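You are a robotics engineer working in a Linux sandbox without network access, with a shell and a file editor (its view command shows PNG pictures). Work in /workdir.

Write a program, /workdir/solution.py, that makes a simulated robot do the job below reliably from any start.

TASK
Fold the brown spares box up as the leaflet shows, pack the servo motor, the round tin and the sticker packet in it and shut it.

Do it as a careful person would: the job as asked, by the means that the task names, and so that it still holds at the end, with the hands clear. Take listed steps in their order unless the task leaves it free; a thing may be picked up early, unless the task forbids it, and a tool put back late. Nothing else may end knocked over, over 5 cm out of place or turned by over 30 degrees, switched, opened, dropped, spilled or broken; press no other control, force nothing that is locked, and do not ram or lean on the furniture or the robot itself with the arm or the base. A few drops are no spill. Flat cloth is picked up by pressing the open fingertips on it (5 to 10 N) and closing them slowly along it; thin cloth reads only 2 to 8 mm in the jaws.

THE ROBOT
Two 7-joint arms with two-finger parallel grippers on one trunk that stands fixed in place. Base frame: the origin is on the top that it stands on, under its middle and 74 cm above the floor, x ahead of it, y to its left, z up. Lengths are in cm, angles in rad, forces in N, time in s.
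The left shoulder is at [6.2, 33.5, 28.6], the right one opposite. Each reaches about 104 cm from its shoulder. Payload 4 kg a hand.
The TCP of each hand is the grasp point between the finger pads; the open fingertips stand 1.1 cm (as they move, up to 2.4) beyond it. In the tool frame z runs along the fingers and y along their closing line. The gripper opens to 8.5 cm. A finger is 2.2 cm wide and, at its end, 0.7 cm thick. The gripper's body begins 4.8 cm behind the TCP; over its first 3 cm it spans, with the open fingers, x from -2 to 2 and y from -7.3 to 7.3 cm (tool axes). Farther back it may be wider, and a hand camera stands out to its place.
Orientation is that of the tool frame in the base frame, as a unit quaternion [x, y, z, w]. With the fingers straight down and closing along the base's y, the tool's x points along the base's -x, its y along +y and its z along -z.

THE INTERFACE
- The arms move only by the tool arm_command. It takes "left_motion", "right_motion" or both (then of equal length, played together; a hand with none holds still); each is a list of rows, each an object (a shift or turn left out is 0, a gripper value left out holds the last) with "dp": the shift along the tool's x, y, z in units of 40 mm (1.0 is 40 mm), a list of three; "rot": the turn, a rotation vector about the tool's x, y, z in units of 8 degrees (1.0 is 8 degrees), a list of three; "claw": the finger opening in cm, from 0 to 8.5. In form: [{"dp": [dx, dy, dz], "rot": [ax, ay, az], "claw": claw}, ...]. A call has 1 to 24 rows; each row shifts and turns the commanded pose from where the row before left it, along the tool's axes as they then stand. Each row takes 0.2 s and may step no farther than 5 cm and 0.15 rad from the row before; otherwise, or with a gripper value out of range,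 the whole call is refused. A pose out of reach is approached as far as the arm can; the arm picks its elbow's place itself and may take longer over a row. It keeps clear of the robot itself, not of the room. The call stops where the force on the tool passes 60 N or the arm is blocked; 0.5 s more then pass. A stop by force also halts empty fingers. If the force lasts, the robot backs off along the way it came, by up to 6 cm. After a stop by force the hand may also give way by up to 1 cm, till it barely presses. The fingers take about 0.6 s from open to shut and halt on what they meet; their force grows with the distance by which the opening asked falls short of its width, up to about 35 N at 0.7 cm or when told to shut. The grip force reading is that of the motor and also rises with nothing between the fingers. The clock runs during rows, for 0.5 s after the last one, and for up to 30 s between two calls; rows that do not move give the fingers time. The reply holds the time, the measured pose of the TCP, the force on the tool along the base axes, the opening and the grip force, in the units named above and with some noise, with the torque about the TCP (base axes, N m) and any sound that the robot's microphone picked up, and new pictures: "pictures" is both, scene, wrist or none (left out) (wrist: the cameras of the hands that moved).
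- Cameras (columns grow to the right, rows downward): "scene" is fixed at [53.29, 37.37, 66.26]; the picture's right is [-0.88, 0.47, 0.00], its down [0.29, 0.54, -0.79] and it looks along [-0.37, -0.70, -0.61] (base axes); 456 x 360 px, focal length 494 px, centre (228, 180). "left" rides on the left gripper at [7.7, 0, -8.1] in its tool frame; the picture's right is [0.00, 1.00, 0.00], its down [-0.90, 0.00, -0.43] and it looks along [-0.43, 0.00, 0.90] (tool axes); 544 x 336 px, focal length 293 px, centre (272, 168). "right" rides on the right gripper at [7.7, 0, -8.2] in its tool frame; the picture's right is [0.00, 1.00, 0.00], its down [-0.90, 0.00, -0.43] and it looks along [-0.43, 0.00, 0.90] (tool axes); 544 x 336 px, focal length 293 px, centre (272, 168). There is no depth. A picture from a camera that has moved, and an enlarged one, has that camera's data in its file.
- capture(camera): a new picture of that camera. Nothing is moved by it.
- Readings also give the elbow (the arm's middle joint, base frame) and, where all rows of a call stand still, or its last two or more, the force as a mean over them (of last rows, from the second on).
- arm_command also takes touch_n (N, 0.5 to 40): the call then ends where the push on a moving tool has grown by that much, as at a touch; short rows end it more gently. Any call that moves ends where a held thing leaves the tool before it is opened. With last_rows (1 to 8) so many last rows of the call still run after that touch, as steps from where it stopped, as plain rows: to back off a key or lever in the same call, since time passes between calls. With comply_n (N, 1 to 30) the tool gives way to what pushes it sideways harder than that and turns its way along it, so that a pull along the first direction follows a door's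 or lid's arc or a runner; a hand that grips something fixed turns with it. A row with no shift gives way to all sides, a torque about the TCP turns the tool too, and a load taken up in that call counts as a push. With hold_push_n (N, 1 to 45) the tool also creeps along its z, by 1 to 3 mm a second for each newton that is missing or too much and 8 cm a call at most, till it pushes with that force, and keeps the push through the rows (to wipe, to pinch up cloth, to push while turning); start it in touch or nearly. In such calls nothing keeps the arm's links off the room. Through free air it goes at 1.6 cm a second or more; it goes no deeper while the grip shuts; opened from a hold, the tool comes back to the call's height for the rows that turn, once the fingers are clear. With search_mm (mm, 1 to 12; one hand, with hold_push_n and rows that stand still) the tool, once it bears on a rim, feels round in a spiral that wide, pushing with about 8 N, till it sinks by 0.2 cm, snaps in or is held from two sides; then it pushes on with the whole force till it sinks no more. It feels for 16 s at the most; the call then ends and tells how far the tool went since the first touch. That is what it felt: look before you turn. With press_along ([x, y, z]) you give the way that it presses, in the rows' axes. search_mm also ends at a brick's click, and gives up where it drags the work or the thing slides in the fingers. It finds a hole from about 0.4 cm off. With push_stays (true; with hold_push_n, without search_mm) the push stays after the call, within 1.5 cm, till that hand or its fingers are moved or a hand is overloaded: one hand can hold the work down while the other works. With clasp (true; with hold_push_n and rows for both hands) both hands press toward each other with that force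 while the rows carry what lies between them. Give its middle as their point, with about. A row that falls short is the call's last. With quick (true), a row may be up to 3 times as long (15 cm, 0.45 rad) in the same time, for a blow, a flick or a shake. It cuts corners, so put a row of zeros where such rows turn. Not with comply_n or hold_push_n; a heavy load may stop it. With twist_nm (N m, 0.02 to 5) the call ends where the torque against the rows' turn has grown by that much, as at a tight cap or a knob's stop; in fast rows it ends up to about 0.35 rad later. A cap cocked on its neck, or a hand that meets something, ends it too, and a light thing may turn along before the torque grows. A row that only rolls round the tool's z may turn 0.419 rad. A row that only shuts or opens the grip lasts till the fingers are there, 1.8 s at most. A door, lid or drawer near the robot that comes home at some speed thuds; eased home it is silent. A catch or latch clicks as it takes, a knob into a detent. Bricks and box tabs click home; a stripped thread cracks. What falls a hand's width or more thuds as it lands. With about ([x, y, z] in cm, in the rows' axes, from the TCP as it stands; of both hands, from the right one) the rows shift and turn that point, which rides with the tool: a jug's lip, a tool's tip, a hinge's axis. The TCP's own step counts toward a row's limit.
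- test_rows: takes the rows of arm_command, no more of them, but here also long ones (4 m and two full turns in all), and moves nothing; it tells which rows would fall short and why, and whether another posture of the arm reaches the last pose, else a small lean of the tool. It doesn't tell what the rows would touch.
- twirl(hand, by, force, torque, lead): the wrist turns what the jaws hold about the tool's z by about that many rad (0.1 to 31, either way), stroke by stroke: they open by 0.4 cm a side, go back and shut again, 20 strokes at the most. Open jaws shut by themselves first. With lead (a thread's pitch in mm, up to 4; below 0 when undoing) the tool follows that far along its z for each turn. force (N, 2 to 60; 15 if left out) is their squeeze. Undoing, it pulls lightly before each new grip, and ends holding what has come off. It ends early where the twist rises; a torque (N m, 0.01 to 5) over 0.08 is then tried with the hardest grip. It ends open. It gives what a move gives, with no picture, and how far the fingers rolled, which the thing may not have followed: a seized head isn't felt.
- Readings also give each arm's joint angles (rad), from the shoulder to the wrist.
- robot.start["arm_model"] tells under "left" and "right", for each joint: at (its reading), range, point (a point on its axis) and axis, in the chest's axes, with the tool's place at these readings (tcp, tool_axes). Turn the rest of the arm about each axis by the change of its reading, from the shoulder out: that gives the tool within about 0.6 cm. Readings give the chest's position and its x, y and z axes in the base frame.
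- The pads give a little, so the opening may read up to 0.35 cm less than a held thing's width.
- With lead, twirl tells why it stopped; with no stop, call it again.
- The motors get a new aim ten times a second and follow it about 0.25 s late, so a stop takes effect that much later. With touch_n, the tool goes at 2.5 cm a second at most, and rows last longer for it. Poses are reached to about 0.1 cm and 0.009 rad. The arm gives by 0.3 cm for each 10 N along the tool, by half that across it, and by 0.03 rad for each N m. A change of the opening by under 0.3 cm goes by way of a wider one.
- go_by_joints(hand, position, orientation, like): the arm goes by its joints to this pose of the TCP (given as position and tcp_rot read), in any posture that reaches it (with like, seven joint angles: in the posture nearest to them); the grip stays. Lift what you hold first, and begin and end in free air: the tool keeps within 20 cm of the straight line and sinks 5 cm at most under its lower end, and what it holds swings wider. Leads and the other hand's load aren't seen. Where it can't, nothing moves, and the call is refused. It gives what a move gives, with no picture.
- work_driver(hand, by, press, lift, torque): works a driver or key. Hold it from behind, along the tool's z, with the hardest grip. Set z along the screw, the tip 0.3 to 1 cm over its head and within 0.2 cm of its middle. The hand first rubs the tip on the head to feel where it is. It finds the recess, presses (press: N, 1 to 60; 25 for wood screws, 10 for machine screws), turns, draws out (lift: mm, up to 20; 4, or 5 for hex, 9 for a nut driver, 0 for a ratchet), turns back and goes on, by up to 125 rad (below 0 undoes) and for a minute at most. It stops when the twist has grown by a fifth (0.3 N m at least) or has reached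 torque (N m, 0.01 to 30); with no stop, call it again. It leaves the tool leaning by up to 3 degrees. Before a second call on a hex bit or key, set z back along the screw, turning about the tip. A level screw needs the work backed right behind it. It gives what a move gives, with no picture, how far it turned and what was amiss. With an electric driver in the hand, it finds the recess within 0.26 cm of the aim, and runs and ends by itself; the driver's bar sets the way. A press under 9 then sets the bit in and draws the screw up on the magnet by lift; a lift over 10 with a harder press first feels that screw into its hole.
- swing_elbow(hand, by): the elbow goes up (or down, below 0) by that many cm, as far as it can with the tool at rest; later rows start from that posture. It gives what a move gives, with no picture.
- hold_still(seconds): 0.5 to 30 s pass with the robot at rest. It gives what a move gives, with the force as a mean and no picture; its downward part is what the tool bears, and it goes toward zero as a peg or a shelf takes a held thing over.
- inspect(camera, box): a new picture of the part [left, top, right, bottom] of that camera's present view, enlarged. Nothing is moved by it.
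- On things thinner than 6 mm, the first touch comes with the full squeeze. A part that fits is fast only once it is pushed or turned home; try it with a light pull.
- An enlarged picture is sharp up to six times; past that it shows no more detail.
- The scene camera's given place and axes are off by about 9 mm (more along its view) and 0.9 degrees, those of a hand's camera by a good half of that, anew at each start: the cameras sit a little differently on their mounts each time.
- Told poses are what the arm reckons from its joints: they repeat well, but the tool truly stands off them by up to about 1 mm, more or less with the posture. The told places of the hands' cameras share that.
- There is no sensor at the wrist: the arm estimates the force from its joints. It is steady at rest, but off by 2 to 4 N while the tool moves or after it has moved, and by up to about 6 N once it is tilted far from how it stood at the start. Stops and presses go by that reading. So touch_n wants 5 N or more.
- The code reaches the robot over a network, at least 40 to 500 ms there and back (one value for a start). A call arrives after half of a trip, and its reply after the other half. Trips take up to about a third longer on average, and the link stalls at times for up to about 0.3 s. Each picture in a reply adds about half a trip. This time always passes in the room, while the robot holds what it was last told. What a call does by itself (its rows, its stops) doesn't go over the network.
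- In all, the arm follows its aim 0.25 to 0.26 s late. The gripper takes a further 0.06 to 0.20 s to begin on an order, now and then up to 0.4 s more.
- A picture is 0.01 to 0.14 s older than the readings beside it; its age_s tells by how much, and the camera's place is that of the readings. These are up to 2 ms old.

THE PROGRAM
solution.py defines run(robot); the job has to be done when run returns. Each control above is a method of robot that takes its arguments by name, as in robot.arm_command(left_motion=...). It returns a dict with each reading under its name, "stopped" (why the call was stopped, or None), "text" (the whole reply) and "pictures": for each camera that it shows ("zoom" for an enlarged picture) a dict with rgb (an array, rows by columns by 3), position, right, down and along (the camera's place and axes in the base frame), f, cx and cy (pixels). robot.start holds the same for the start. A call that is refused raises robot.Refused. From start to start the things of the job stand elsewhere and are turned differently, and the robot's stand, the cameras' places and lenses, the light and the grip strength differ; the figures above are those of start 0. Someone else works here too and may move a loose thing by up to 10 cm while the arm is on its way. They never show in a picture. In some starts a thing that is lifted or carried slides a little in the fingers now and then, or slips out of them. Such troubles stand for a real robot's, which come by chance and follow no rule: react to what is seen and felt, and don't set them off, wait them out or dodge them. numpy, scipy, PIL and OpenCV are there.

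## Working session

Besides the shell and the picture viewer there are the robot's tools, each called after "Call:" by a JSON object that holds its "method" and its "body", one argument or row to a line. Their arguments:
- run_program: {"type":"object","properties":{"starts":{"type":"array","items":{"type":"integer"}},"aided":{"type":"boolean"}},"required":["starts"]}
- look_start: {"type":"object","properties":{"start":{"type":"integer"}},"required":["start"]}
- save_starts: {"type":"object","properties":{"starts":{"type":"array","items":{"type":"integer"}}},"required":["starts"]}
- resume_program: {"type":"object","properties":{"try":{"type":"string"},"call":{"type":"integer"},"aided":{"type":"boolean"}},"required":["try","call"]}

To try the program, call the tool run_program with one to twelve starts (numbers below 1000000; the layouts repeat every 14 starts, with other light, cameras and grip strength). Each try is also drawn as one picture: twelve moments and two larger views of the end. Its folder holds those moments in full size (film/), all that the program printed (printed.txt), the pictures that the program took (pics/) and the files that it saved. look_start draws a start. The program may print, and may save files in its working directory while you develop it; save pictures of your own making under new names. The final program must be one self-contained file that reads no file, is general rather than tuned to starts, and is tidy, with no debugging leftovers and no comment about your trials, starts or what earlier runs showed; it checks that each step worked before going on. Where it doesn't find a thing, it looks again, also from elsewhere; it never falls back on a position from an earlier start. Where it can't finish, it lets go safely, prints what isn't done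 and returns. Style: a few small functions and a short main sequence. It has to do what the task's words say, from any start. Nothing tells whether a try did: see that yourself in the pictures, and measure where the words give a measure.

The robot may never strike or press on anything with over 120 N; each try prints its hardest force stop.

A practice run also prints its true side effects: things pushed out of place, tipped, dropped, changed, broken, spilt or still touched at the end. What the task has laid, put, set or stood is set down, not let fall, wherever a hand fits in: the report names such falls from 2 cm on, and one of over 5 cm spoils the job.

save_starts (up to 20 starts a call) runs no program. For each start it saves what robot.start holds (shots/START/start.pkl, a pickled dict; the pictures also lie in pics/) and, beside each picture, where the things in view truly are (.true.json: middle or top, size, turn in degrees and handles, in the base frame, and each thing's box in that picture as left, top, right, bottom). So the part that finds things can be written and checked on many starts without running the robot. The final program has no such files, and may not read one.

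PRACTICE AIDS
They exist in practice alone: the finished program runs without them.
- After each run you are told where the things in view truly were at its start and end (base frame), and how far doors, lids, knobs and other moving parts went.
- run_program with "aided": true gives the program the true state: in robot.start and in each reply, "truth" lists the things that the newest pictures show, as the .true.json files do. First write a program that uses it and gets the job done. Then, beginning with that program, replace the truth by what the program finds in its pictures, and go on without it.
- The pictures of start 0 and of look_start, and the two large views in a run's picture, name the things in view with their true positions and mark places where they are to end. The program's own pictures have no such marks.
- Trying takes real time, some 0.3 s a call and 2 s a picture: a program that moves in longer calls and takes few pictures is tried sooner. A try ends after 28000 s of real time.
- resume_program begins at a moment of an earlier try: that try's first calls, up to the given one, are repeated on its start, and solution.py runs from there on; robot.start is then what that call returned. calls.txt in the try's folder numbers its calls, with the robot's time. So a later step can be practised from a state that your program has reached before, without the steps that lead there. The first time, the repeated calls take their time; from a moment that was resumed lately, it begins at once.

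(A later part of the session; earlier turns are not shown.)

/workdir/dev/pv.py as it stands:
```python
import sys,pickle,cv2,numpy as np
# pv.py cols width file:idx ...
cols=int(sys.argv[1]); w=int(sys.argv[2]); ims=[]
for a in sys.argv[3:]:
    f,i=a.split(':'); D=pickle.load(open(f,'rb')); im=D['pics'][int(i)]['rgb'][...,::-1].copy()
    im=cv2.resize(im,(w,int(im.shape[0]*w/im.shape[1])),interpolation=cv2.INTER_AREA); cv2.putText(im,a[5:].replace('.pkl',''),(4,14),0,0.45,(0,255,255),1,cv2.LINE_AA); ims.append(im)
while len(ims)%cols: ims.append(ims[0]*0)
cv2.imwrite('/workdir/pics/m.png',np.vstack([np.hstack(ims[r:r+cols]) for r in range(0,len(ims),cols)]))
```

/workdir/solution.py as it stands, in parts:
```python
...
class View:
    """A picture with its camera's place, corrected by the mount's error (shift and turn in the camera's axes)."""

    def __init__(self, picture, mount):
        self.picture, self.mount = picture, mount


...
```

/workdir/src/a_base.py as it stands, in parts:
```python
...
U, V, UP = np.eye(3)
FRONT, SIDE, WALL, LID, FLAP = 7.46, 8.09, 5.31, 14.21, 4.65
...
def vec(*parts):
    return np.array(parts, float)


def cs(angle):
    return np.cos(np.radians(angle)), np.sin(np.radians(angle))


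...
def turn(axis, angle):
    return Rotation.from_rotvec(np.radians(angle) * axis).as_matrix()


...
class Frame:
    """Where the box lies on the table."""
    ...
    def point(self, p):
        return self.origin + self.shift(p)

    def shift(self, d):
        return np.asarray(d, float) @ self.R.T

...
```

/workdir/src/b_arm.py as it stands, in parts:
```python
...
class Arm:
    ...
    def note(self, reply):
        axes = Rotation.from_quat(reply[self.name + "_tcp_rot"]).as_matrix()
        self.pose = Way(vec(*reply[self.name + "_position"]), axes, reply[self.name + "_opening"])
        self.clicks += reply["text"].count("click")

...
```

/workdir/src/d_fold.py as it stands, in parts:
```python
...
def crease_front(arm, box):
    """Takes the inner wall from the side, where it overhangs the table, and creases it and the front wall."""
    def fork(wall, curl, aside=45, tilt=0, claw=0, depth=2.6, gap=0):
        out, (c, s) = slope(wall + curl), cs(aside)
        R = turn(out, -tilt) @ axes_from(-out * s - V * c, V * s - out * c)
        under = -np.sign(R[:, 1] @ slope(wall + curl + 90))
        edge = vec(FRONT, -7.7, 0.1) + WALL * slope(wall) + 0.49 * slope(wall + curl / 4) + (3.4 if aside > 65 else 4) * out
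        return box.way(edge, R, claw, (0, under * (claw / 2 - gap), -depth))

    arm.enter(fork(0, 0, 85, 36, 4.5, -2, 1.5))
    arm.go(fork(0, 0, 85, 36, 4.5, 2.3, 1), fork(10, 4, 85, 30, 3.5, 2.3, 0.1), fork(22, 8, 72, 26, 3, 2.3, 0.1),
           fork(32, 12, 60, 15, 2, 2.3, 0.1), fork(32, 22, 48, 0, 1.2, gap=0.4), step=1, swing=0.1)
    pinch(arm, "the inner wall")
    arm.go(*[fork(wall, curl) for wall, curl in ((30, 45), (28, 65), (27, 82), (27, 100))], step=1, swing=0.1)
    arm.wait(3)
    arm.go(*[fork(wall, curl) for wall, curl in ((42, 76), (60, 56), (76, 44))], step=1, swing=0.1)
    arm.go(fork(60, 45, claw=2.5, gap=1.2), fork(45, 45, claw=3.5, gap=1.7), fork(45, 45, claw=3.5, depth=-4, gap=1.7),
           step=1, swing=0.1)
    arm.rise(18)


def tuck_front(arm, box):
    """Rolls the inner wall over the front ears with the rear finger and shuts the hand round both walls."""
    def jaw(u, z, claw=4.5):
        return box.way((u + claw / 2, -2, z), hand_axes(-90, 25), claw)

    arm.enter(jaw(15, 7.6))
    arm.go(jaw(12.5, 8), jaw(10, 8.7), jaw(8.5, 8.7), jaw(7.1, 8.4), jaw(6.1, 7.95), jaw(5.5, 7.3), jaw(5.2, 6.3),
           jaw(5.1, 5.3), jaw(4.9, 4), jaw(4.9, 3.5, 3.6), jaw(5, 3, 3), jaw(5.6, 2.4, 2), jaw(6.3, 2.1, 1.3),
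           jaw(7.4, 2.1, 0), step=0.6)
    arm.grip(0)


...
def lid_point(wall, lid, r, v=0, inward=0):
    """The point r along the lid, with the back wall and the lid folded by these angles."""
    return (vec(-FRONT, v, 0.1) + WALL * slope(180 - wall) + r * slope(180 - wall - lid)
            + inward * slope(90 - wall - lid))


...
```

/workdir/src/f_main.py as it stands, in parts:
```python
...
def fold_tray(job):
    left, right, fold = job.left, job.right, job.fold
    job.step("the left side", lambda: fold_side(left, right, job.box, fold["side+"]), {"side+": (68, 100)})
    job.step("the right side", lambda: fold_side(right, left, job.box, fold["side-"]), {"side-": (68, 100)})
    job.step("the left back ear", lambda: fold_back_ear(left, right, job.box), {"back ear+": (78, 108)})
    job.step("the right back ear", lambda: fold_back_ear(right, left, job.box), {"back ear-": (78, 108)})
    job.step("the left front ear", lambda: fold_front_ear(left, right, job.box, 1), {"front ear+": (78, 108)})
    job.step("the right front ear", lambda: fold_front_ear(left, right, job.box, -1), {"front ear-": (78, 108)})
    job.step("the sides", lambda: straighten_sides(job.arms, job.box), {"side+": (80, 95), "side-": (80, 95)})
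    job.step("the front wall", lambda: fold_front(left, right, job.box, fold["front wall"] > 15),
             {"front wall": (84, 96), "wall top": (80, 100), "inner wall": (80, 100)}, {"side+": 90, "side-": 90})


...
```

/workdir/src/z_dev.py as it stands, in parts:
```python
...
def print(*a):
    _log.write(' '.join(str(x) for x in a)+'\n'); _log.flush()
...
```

View /workdir/pics/m.png

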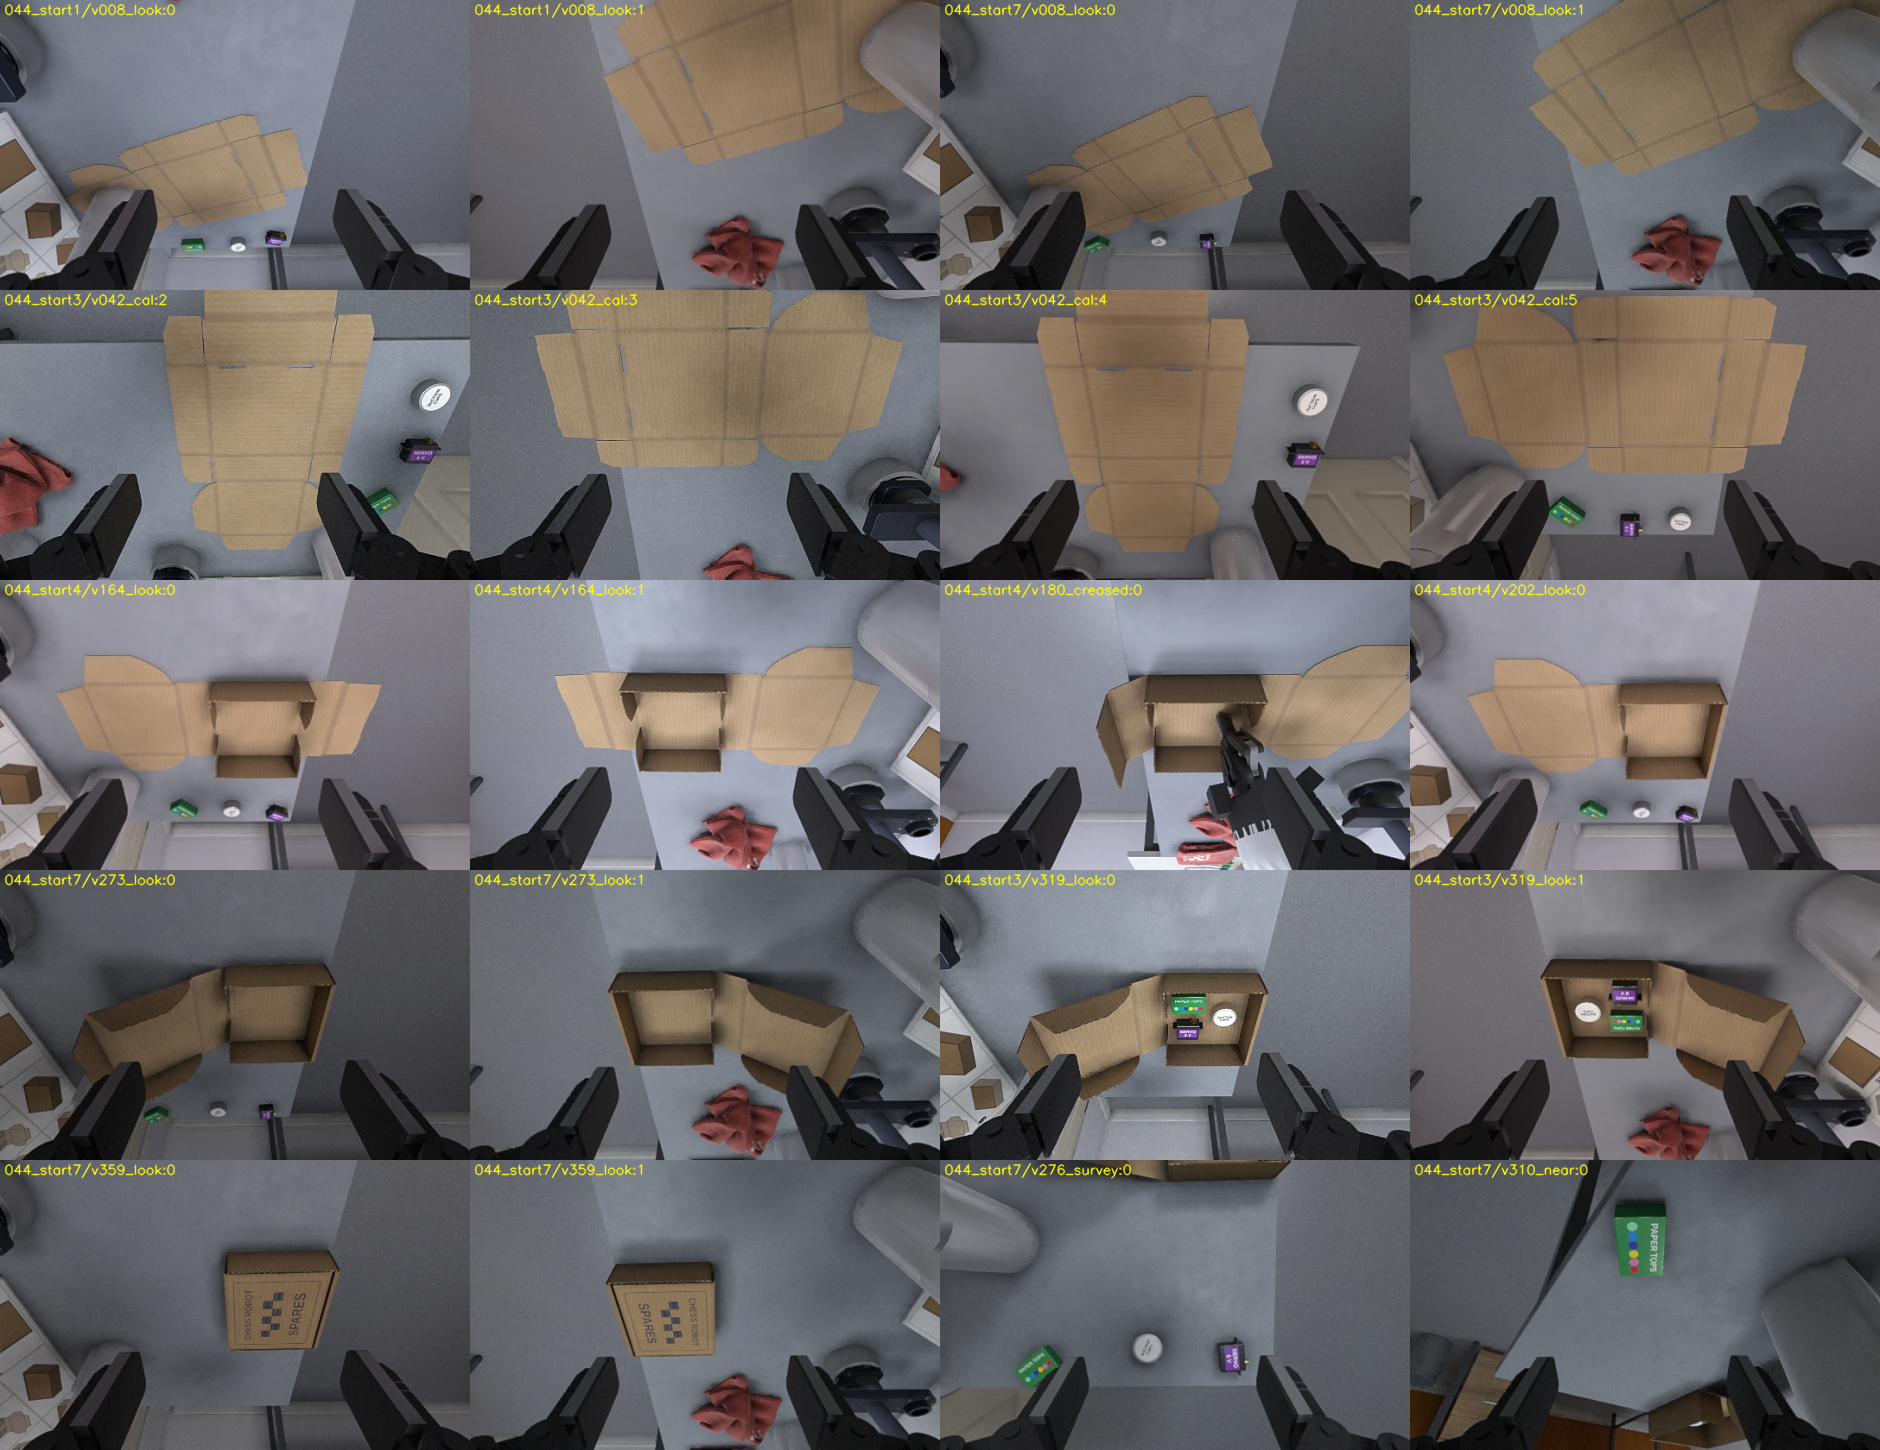

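```bash
cd /workdir; cat > src/c_see.py <<'E'
# ---------------------------------------------------------------- the card's shape

def mirrored(*half):
    return list(half) + [(r, -w) for r, w in reversed(half)]


EAR = [(0, 0.2), (5.9, 0.2), (5.9, 4.3), (4.9, 5.3), (0, 5.3)]
WING = [(0, 0.5), (1.9, 1.3), (3.4, 2.6), (4.3, 4.1), (4.63, 5.5), (4.63, 12.0), (0, 13.7)]
# name: (parent, crease's place in the parent, direction in the parent, outline as (from the crease, along it))
PANELS = {"front wall": ("floor", (FRONT, 0), (1, 0), mirrored((0, 8.2), (WALL, 8.2))),
          "wall top": ("front wall", (WALL, 0), (1, 0), mirrored((0, 8.0), (0.49, 8.0))),
          "inner wall": ("wall top", (0.49, 0), (1, 0), mirrored((0, 7.85), (5.15, 7.6))),
          "back wall": ("floor", (-FRONT, 0), (-1, 0), mirrored((0, 8.2), (WALL, 8.2))),
          "lid": ("back wall", (WALL, 0), (1, 0), mirrored((0, 7.72), (LID, 7.72))),
          "flap": ("lid", (LID, 0), (1, 0), mirrored((0, 7.4), (FLAP, 6.2)))}
for mark, sign in (("+", 1), ("-", -1)):
    PANELS["side" + mark] = ("floor", (0, sign * SIDE), (0, sign), mirrored((0, 7.21), (WALL, 7.21)))
    PANELS["front ear" + mark] = ("side" + mark, (0, 7.21), (0, 1), EAR)
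    PANELS["back ear" + mark] = ("side" + mark, (0, -7.21), (0, -1), EAR)
    PANELS["wing" + mark] = ("lid", (0, sign * 7.72), (0, sign), WING)


def panels(fold):
    """The outlines of the card's panels in the box frame, with each crease at its angle in fold."""
    frames = {"floor": (0.1 * UP, U, V, UP)}
    outlines = {"floor": vec(*[(u, v, 0.1) for u, v in mirrored((-FRONT, SIDE), (FRONT, SIDE))])}
    for name, (parent, (r, w), (ahead, aside), outline) in PANELS.items():
        origin, out, along, inside = frames[parent]
        origin = origin + r * out + w * along
        out, along = ahead * out + aside * along, along if ahead else out
        c, s = cs(fold[name])
        out, inside = c * out + s * inside, c * inside - s * out
        frames[name] = origin, out, along, inside
        outlines[name] = origin + np.array(outline) @ np.array([out, along])
    return outlines


def dots_on(corners):
    """Weights of the corners that give dots along an outline, and the outline's direction at each."""
    unit, dots, directions = np.eye(len(corners)), [], []
    for a, b in zip(unit, np.roll(unit, -1, 0)):
        length = np.linalg.norm((b - a) @ corners)
        count = int(length / 0.7) + 1
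        dots += [a + (b - a) * (k + 0.5) / count for k in range(count)]
        directions += [(b - a) / length] * count
    return np.array([dots, directions])


FLAT = dict.fromkeys(PANELS, 0.0)
DOTS = {name: dots_on(corners) for name, corners in panels(FLAT).items()}


def edge_dots(box, outlines):
    dots, directions = np.concatenate([DOTS[name] @ corners for name, corners in outlines.items()], axis=1)
    return box.point(dots), box.shift(directions)


# ---------------------------------------------------------------- seeing

class View:
    """A picture with its camera's place, corrected by the mount's error (shift and turn in the camera's axes)."""

    def __init__(self, picture, mount):
        self.picture, self.mount = picture, mount
        logs = np.log(cv2.GaussianBlur(picture["rgb"].astype(np.float32), (0, 0), 0.7) + 6)
        self.light = logs.mean(2)
        tint = logs[..., :2] - logs[..., 1:]
        greyish = (np.abs(tint).max(2) < 0.16) & (self.light > 4)
        self.red, self.yellow = np.moveaxis(tint - np.median(tint[greyish], axis=0), 2, 0)
        self.brown = np.clip(np.minimum(self.red + self.yellow, 3 * self.yellow) / 0.45, 0, 1)

    def camera(self):
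        axes = np.column_stack([self.picture[name] for name in ("right", "down", "along")])
        return self.picture["position"] + axes @ self.mount[:3], axes @ turn(self.mount[3:], 1)

    def project(self, points):
        place, axes = self.camera()
        seen = (points - place) @ axes
        return seen[..., :2] / np.maximum(seen[..., 2:], 1) * self.picture["f"] + self.centre()

    def centre(self):
        return vec(self.picture["cx"], self.picture["cy"]) - 0.5

    def at_height(self, pixels, z):
        """Where the rays of these pixels pass this height."""
        place, axes = self.camera()
        rays = np.column_stack([(pixels - self.centre()) / self.picture["f"], np.ones(len(pixels))]) @ axes.T
        return place + rays * (z - place[2]) / np.minimum(rays[:, 2:], -1e-3)

    def cover(self, box, outlines):
        """The pixels that the card would cover."""
        image = np.zeros(self.brown.shape, np.uint8)
        for corners in outlines.values():
            cv2.fillPoly(image, [np.int32(8 * self.project(box.point(corners)))], 1, shift=3)
        return image

    def across(self, dots, directions):
        """The pixels of dots on an edge, and the edge's normals there."""
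        pixels = self.project(dots)
        along = self.project(dots + 0.1 * directions) - pixels
        return pixels, along[:, ::-1] * (1, -1) / (np.linalg.norm(along, axis=1, keepdims=True) + 1e-9)


def sample(image, pixels, outside=np.nan):
    return map_coordinates(image, [pixels[..., 1], pixels[..., 0]], output=float, order=1, cval=outside)


def profiles(image, pixels, normals, offsets):
    return sample(image, pixels[:, None] + normals[:, None] * np.reshape(offsets, (-1, 1)))


def search_card(views, fold, xs, ys, azimuths):
    """The place on this grid where the most of the card's shape falls on brown."""
    spots = np.vstack([share * corners + (1 - share) * corners.mean(0)
                       for corners in panels(fold).values() for share in (0.4, 0.9)])
    places = np.array([(x, y, 0) for x in xs for y in ys])
    scores = np.zeros((len(azimuths), len(places)))
    for view in views:
        evidence = cv2.GaussianBlur(view.brown, (0, 0), 2) - 0.35
        for row, azimuth in zip(scores, azimuths):
            row += sample(evidence, view.project(places[:, None] + spots @ turn(UP, azimuth).T), 0).sum(1)
    row, column = np.unravel_index(scores.argmax(), scores.shape)
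    return Frame(*places[column, :2], azimuths[row])


def match_outline(view, box, fold, reach):
    """Pairs the dots of the card's silhouette with the nearest ends of the brown within reach pixels."""
    outlines = panels(fold)
    pixels, normals = view.across(*edge_dots(box, outlines))
    side = profiles(view.cover(box, outlines), pixels, normals, (-3, 3)) @ (1, -1)
    normals = normals * np.sign(side)[:, None]
    offsets = np.arange(-reach - 3, reach + 3.1, 0.25)
    drop = np.nan_to_num(-4 * gaussian_filter1d(profiles(view.brown, pixels, normals, offsets), 4, order=1))
    best = (drop * np.exp(-(offsets / (2 * reach + 3)) ** 2)).argmax(1)
    rim = np.abs(side) > 0.9
    found = rim & (drop[np.arange(len(best)), best] > 0.1) & (np.abs(offsets[best]) <= reach)
    return np.flatnonzero(found), (pixels + normals * offsets[best, None])[found], normals[found], rim.sum()


def fit_card(views, box, fold, mounts=(), reaches=(10, 5, 3, 2)):
    """Fits the box's place, its bent creases and these mounts to the silhouettes. Also returns the share that fits."""
    prior = np.concatenate([box.pose, list(fold.values()), *mounts])
    leeway = np.concatenate([(5, 5, 10), [3 if angle else 0.02 for angle in fold.values()], [0.15] * 6 * len(mounts)])

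    def unpack(step):
        pose, angles, errors = np.split(prior + step * leeway, (3, 3 + len(fold)))
        for mount, error in zip(mounts, errors.reshape(-1, 6)):
            mount[:] = error
        return Frame(*pose), dict(zip(fold, angles))

    def misses(step):
        place, angles = unpack(step)
        dots, _ = edge_dots(place, panels(angles))
        gaps = np.concatenate([((view.project(dots[which]) - pixels) * normals).sum(1)
                               for view, (which, pixels, normals, _) in zip(views, matches)])
        return np.concatenate([gaps / (1 + (4 * gaps / reach) ** 2) ** 0.25, step])

    step = np.zeros(len(prior))
    for reach in reaches:
        matches = [match_outline(view, *unpack(step), reach) for view in views]
        step = least_squares(misses, step, method="lm", max_nfev=6 * len(prior)).x
    place, angles = unpack(step)
    share = sum(len(match[0]) for match in matches) / max(1, sum(match[3] for match in matches))
    return place, {name: angles[name] if fold[name] else 0 for name in fold}, share
E
cat > dev/vt.py <<'E'
import sys,glob,pickle,time,os
src=''.join(open(f).read() for f in sorted(glob.glob('/workdir/src/[a-f]_*.py')))
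exec(src,globals())
np.set_printoptions(precision=2,suppress=True,linewidth=200)
def load(f): return pickle.load(open(f,'rb'))
def cal(run):
    D=load(glob.glob(run+'/v*_cal.pkl')[0]); ms=[np.zeros(6),np.zeros(6)]
    views=[View(p,ms[i]) for p,i in zip(D['pics'],(0,1,0,0,1,1))]
    box,fold,q=fit_card(views,Frame(*D['box']),FLAT,ms,(10,6,3,2,2))
    return D,views,ms,box,q
def overlay(view,box,fold,k=2):
    im=cv2.resize(view.picture['rgb'][...,::-1],None,fx=k,fy=k,interpolation=cv2.INTER_CUBIC)
    for c in panels(fold).values(): cv2.polylines(im,[np.int32(8*((view.project(box.point(c))+0.5)*k-0.5))],True,(0,255,0),1,cv2.LINE_AA,3)
    return im
def ortho(view,box,z=0.1,s=20):
    u,v=np.meshgrid(np.arange(-34,21,1/s),np.arange(15,-15,-1/s)); px=view.project(box.point(np.dstack([u,v,u*0+z]))).astype(np.float32)
    return cv2.remap(view.picture['rgb'][...,::-1],px[...,0],px[...,1],cv2.INTER_CUBIC)
E
cat > /tmp/t.py <<'E'
exec(open('/workdir/dev/vt.py').read())
ims=[]
for run in ('044_start3','044_start4','044_start7','041_start0','041_start5','030_start2'):
    t=time.time(); D,views,ms,box,q=cal('/workdir/runs/'+run); print(run,box.pose-D['box'],ms,round(q,2),round(time.time()-t,1))
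    if run=='044_start3':
        s=32
        im=np.median([ortho(v,box,s=s) for v in views],axis=0).astype(np.uint8)
        for c in panels(FLAT).values(): cv2.polylines(im,[np.int32(8*np.column_stack([(c[:,0]+34)*s,(15-c[:,1])*s]))],True,(0,255,0),1,cv2.LINE_AA,3)
        cv2.imwrite('/workdir/pics/m.png',im)
E
python3 /tmp/t.py
```

```text
044_start3 [0.09 0.08 0.25] [array([ 0.07,  0.32, -0.28,  0.03,  0.25,  0.22]), array([ 0.29,  0.1 , -0.37,  0.14,  0.48, -0.43])] 0.93 0.9
044_start4 [0.   0.08 0.35] [array([ 0.39, -0.1 ,  0.76,  0.3 , -0.02,  0.04]), array([ 0.02,  0.25,  0.05,  0.3 ,  0.16, -0.22])] 0.94 0.9
044_start7 [-0.03  0.05  0.41] [array([-0.39,  0.23,  0.91, -0.39,  0.13,  0.22]), array([ 0.21, -0.23, -0.84,  0.63, -0.08,  0.13])] 0.94 1.0
041_start0 [ 0.04  0.02 -0.03] [array([ 0.03,  0.08, -0.19,  0.15,  0.24, -0.24]), array([ 0.03,  0.13,  0.15,  0.72, -0.27,  0.19])] 0.94 0.8
041_start5 [ 0.04 -0.01 -0.17] [array([-0.17,  0.07,  1.37, -0.65, -0.15,  0.02]), array([-0.29,  0.07,  0.05,  0.03,  0.03, -0.29])] 0.95 0.9
030_start2 [0.05 0.14 0.39] [array([ 0.52,  0.02, -0.62,  0.09, -0.16, -0.29]), array([-0.32,  0.15,  0.89,  0.12, -0.14,  0.08])] 0.94 1.1
```

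View /workdir/pics/m.png

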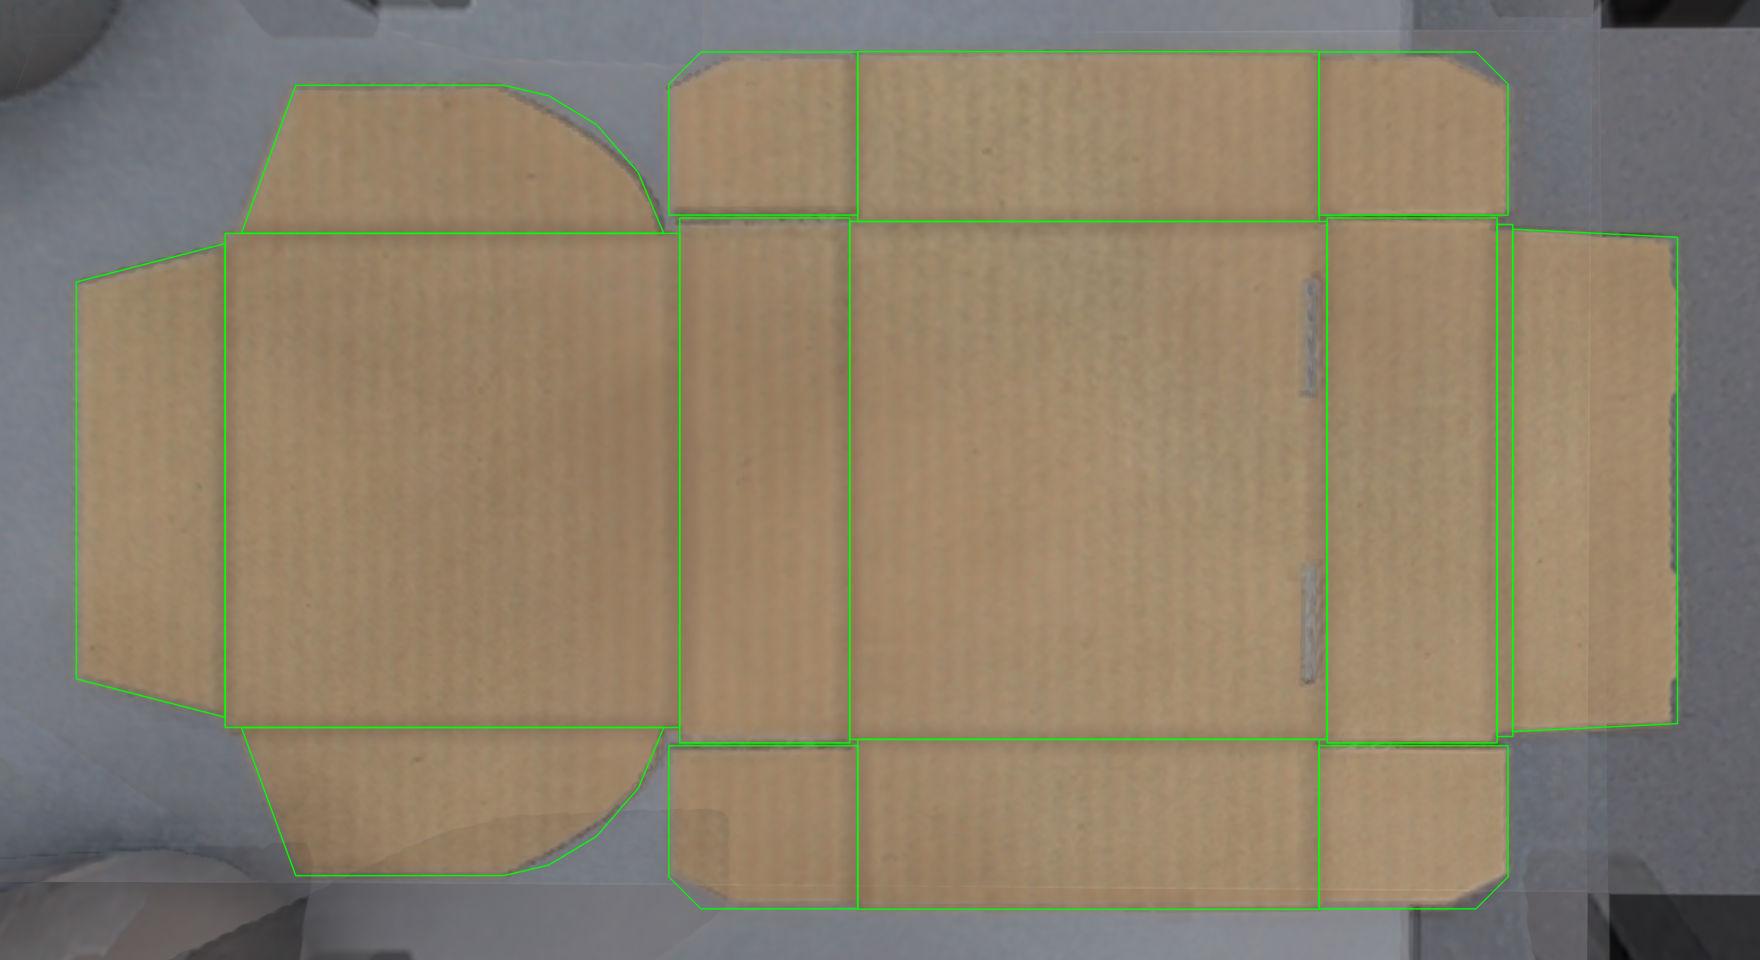

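```bash
cd /workdir; cat > /tmp/t.py <<'E'
exec(open('/workdir/dev/vt.py').read())
s=50; acc=[]
for run in ('044_start3','044_start4','044_start7','041_start0','041_start5','030_start2'):
    D,views,ms,box,q=cal('/workdir/runs/'+run)
    u,v=np.meshgrid(np.arange(-34,21,1/s),np.arange(15,-15.001,-1/s))
    for vw in views:
        px=vw.project(box.point(np.dstack([u,v,u*0+0.1]))); acc.append(sample(vw.brown,px).astype(np.float32))
m=np.nanmedian(acc,axis=0); m=(m+m[::-1])/2; b=m>0.5
us=u[0]; vs=v[:,0]
print([(round(x,1),round(vs[b[:,np.abs(us-x).argmin()].argmax()],2)) for x in (-31.4,-30,-28,-27.2,-26.7,-26.2,-25.5,-25,-24,-22,-19.5,-19,-18.5,-18,-17,-16,-15,-14.5,-14,-13.6,-12.9,-12.5,-12,-11.5,-11,-10,-8,-5,0,5,8,10,11,11.5,12,12.5,12.9,13.4,14,16,18)])
for y in (0,4.5,7,9,10,11.5):
    r=b[np.abs(vs-y).argmin()]; print(y,us[np.flatnonzero(np.diff(r.astype(int)))].round(2))
E
python3 /tmp/t.py 2>/dev/null
```

```text
bash:  6353 Killed                     python3 /tmp/t.py 2> /dev/null
```

```bash
cd /workdir; sed -i 's/s=50; acc/s=20; acc/; s/m=np.nanmedian(acc,axis=0)/acc=np.array(acc); m=np.nanmean(acc,axis=0)/' /tmp/t.py; free -g | head -2; nproc; python3 /tmp/t.py 2>&1 | sed 's/np.float64//g' | tail -8
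```

```text
               total        used        free      shared  buff/cache   available
Mem:               3           0           3           0           0           3
2
[(-31.4, (6.15)), (-30, (6.55)), (-28, (7.1)), (-27.2, (7.35)), (-26.7, (7.85)), (-26.2, (8.8)), (-25.5, (10.55)), (-25, (11.8)), (-24, (12.3)), (-22, (12.3)), (-19.5, (12.3)), (-19, (12.3)), (-18.5, (12.3)), (-18, (12.15)), (-17, (11.6)), (-16, (11.05)), (-15, (10.35)), (-14.5, (9.9)), (-14, (9.4)), (-13.6, (8.75)), (-12.9, (12.3)), (-12.5, (12.5)), (-12, (12.75)), (-11.5, (13.0)), (-11, (13.2)), (-10, (13.2)), (-8, (13.2)), (-5, (13.35)), (0, (13.35)), (5, (13.35)), (8, (13.2)), (10, (13.25)), (11, (13.25)), (11.5, (13.1)), (12, (12.85)), (12.5, (12.55)), (12.9, (12.35)), (13.4, (7.85)), (14, (7.85)), (16, (7.7)), (18, (7.6))]
0 [-31.65  18.3 ]
4.5 [-31.65   6.75   7.1   18.5 ]
7 [-28.45  18.3 ]
9 [-26.15 -13.75 -13.1   13.15]
10 [-25.75 -14.6  -13.1   13.15]
11.5 [-25.15 -16.75 -13.1   13.15]
```

```bash
cd /workdir; python3 - <<'E'
s=open('src/c_see.py').read()
s=s.replace("EAR = [(0, 0.2), (5.9, 0.2), (5.9, 4.3), (4.9, 5.3), (0, 5.3)]","EAR = [(0, 0.2), (5.9, 0.2), (5.9, 4.15), (4, 5.13), (0, 5.13)]")
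s=s.replace("WING = [(0, 0.5), (1.9, 1.3), (3.4, 2.6), (4.3, 4.1), (4.63, 5.5), (4.63, 12.0), (0, 13.7)]","WING = [(0, 0.3), (1.7, 1.2), (3.3, 3.2), (4.6, 5.6), (4.6, 12.05), (0, 13.95)]")
s=s.replace("(5.15, 7.6)","(5.1, 7.6)").replace("(FLAP, 6.2)","(FLAP, 6.1)")
s+='''

def scan_crease(views, box, fold, name):
    """The crease's angle at which the card covers the brown best and its panel's edges lie on edges."""
    def score(angle):
        outlines = panels({**fold, name: angle})
        dots = edge_dots(box, {name: outlines[name]})
        total = 0
        for view in views:
            pixels, normals = view.across(*dots)
            steps = np.abs(np.diff(profiles(view.light, pixels, normals, (-1.5, 0, 1.5)))).sum(1)
            total += np.nansum(np.minimum(steps / 0.3, 1)) + (view.brown - 0.5)[view.cover(box, outlines) > 0].sum() / 20
        return total

    return max(np.arange(-24, 131, 2), key=score)
'''
open('src/c_see.py','w').write(s)
E
cat > /tmp/t.py <<'E'
exec(open('/workdir/dev/vt.py').read())
for run in ('044_start3','044_start4','044_start7','041_start0','041_start5'):
    run='/workdir/runs/'+run; D,views,ms,box,q=cal(run); print(run[-10:],box.pose-D['box'],round(q,2))
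    last=dict(FLAT)
    for f in sorted(glob.glob(run+'/v*_look.pkl')):
        D=load(f); T={k:(0 if abs(D['fold'][k])<1.5 else D['fold'][k]) for k in PANELS}; views=[View(p,m) for p,m in zip(D['pics'],ms)]
        ch=[k for k in PANELS if abs(T[k]-last[k])>15]; last=T
        t=time.time(); g=Frame(*(D['box']+(0.5,-0.5,1))); box,fold,q=fit_card(views,g,{k:v+4 if v else 0 for k,v in T.items()})
        out=[f'{k}:{T[k]:.0f}/{scan_crease(views,box,fold,k)}/{fold[k]:.0f}' for k in ch]
        print('  ',f[-13:-9],box.pose-D['box'],round(q,2),*out,round(time.time()-t,1))
E
python3 /tmp/t.py
```

```text
044_start3 [0.18 0.08 0.32] 0.99
   v008 [0.22 0.16 0.59] 0.95 0.3
   v019 [0.21 0.14 0.51] 1.0 0.3
   v030 [0.2  0.1  0.37] 1.0 0.4
   v062 [0.2  0.17 0.35] 1.0 side+:87/88/88 0.5
   v082 [0.18 0.16 0.32] 0.99 side-:88/88/89 0.6
   v099 [0.16 0.18 0.32] 0.99 back ear+:94/92/94 0.4
   v116 [0.12 0.15 0.19] 0.98 back ear-:94/92/91 0.5
   v133 [0.11 0.11 0.21] 0.98 front ear+:95/98/95 0.4
   v150 [0.12 0.14 0.23] 0.99 front ear-:93/94/97 0.4
   v165 [0.09 0.17 0.19] 0.99 0.3
   v202 [0.14 0.2  0.44] 0.97 front wall:90/94/91 wall top:88/96/91 inner wall:92/108/96 1.2
   v258 [0.07 0.15 0.24] 0.9 back wall:32/30/31 flap:59/60/60 wing+:93/92/91 wing-:97/98/96 1.2
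   v319 [0.07 0.17 0.22] 0.9 1.2
   v344 [-0.37  0.16  0.77] 0.95 back wall:88/92/90 lid:92/88/88 flap:88/66/92 1.0
044_start4 [0.05 0.09 0.36] 0.99
   v008 [0.12 0.16 0.07] 0.91 0.2
   v018 [0.12 0.14 0.45] 1.0 0.2
   v029 [0.07 0.09 0.38] 1.0 0.2
   v061 [0.07 0.11 0.36] 1.0 side+:87/88/89 0.3
   v081 [0.06 0.15 0.42] 1.0 side-:88/88/89 0.3
   v098 [0.08 0.13 0.47] 1.0 back ear+:93/92/94 0.3
   v115 [0.04 0.13 0.14] 1.0 back ear-:94/92/92 0.3
   v132 [0.04 0.14 0.05] 1.0 front ear+:94/96/95 0.3
   v149 [0.05 0.07 0.03] 1.0 front ear-:94/96/96 0.3
   v164 [0.08 0.13 0.14] 1.0 0.2
   v202 [0.07 0.16 0.41] 0.99 front wall:90/96/91 wall top:87/82/91 inner wall:92/108/96 0.5
   v258 [-0.01  0.14 -0.04] 0.92 back wall:32/30/31 flap:59/62/60 wing+:96/96/95 wing-:94/94/93 0.6
   v319 [-0.02  0.16  0.19] 0.92 0.3
   v344 [-0.47  0.14  0.34] 0.96 back wall:88/92/91 lid:92/88/88 flap:88/62/92 0.7
044_start7 [0.02 0.06 0.33] 1.0
   v008 [-0.    0.19  0.09] 0.87 0.2
   v019 [ 0.01  0.15 -0.16] 1.0 0.2
   v030 [-0.02  0.13 -0.06] 1.0 0.2
   v041 [-0.01  0.09  0.35] 1.0 0.2
   v073 [-0.02  0.17 -0.19] 1.0 side+:87/88/88 0.3
   v093 [-0.02  0.13 -0.07] 1.0 side-:88/88/88 0.3
   v110 [-0.02  0.15  0.  ] 1.0 back ear+:94/92/93 0.3
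   v127 [-0.07  0.12  0.3 ] 1.0 back ear-:94/92/92 0.3
   v144 [-0.03  0.13  0.28] 1.0 front ear+:95/98/97 0.3
   v161 [-0.06  0.14  0.36] 1.0 front ear-:94/96/95 0.3
   v176 [-0.04  0.14  0.26] 1.0 0.2
   v217 [-0.04  0.21  0.25] 1.0 front wall:90/96/90 wall top:86/92/90 inner wall:93/110/97 0.5
   v273 [-0.1   0.19  0.22] 0.92 back wall:32/32/31 flap:59/62/61 wing+:94/96/94 wing-:93/92/92 0.6
   v335 [-0.08  0.14  0.06] 0.92 0.2
   v359 [-0.63  0.1   0.2 ] 0.97 back wall:88/92/92 lid:92/88/87 flap:88/62/92 0.7
041_start0 [ 0.09  0.02 -0.  ] 0.99
   v008 [0.07 0.01 0.21] 0.91 0.2
   v019 [0.09 0.05 0.44] 1.0 0.2
   v030 [0.08 0.04 0.03] 1.0 0.2
   v062 [ 0.09 -0.01  0.2 ] 1.0 side+:87/88/89 0.3
   v082 [0.09 0.05 0.29] 1.0 side-:88/88/87 0.3
   v099 [0.08 0.05 0.37] 1.0 back ear+:94/92/93 0.3
   v116 [0.1  0.01 0.47] 1.0 back ear-:94/92/92 0.3
   v133 [0.08 0.01 0.52] 1.0 front ear+:95/98/97 0.3
   v150 [ 0.08 -0.01  0.56] 1.0 front ear-:93/96/95 0.3
   v165 [0.07 0.02 0.4 ] 1.0 0.2
   v200 [0.09 0.07 0.59] 1.0 front wall:90/96/91 wall top:89/96/93 inner wall:90/108/94 0.5
   v256 [0.11 0.08 0.64] 0.92 back wall:32/30/31 flap:59/60/60 wing+:94/94/93 wing-:96/94/94 0.6
   v306 [0.05 0.05 0.14] 0.91 0.2
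   v331 [-0.54  0.08  0.2 ] 0.97 back wall:88/92/92 lid:92/88/87 flap:88/64/92 0.7
041_start5 [ 0.1  -0.01 -0.08] 1.0
   v008 [0.04 0.01 0.31] 0.91 0.2
   v018 [ 0.08 -0.   -0.06] 1.0 0.2
   v029 [ 0.08  0.01 -0.06] 1.0 0.2
   v061 [0.1  0.02 0.02] 1.0 side+:87/88/89 0.3
   v081 [0.08 0.03 0.07] 1.0 side-:87/88/89 0.3
   v098 [0.05 0.08 0.26] 1.0 back ear+:94/92/94 0.3
   v115 [ 0.04  0.04 -0.05] 1.0 back ear-:93/92/92 0.3
   v132 [ 0.03  0.01 -0.07] 1.0 front ear+:96/98/97 0.3
   v149 [ 0.06  0.05 -0.09] 1.0 front ear-:94/96/97 0.3
   v164 [0.05 0.03 0.25] 1.0 0.2
   v208 [-0.01  0.06  0.17] 1.0 wall top:86/88/88 0.5
   v253 [-0.04  0.    0.33] 1.0 0.2
   v298 [-0.01  0.03  0.37] 1.0 0.2
```

```bash
cd /workdir; R=runs; python3 dev/pv.py 3 600 $R/044_start3/v261_survey.pkl:0 $R/044_start3/v264_near.pkl:0 $R/044_start3/v279_near.pkl:0 $R/044_start3/v273_survey.pkl:0 $R/044_start4/v264_near.pkl:0 $R/044_start4/v294_near.pkl:0 $R/044_start7/v279_near.pkl:0 $R/044_start7/v294_near.pkl:0 $R/044_start7/v322_near.pkl:0; python3 -c "
import pickle; D=pickle.load(open('runs/044_start3/v264_near.pkl','rb')); print(D['things'])"
```

```text
{'servo motor': {'name': 'servo motor', 'centre': [28.8, -41.4, 1.0], 'size': [5.4, 4.2, 2.0], 'yaw': -92.0, 'tilt': 0, 'foot_top_z': [0.0, 2.0]}, 'round tin': {'name': 'round tin', 'centre': [37.8, -39.8, 1.0], 'size': [4.3, 4.3, 2.0], 'yaw': -11.0, 'tilt': 0, 'foot_top_z': [0.0, 2.0]}, 'sticker packet': {'name': 'sticker packet', 'centre': [17.1, -38.4, 0.9], 'size': [5.5, 3.6, 1.8], 'yaw': -45.0, 'tilt': 0, 'foot_top_z': [0.0, 1.8]}}
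```

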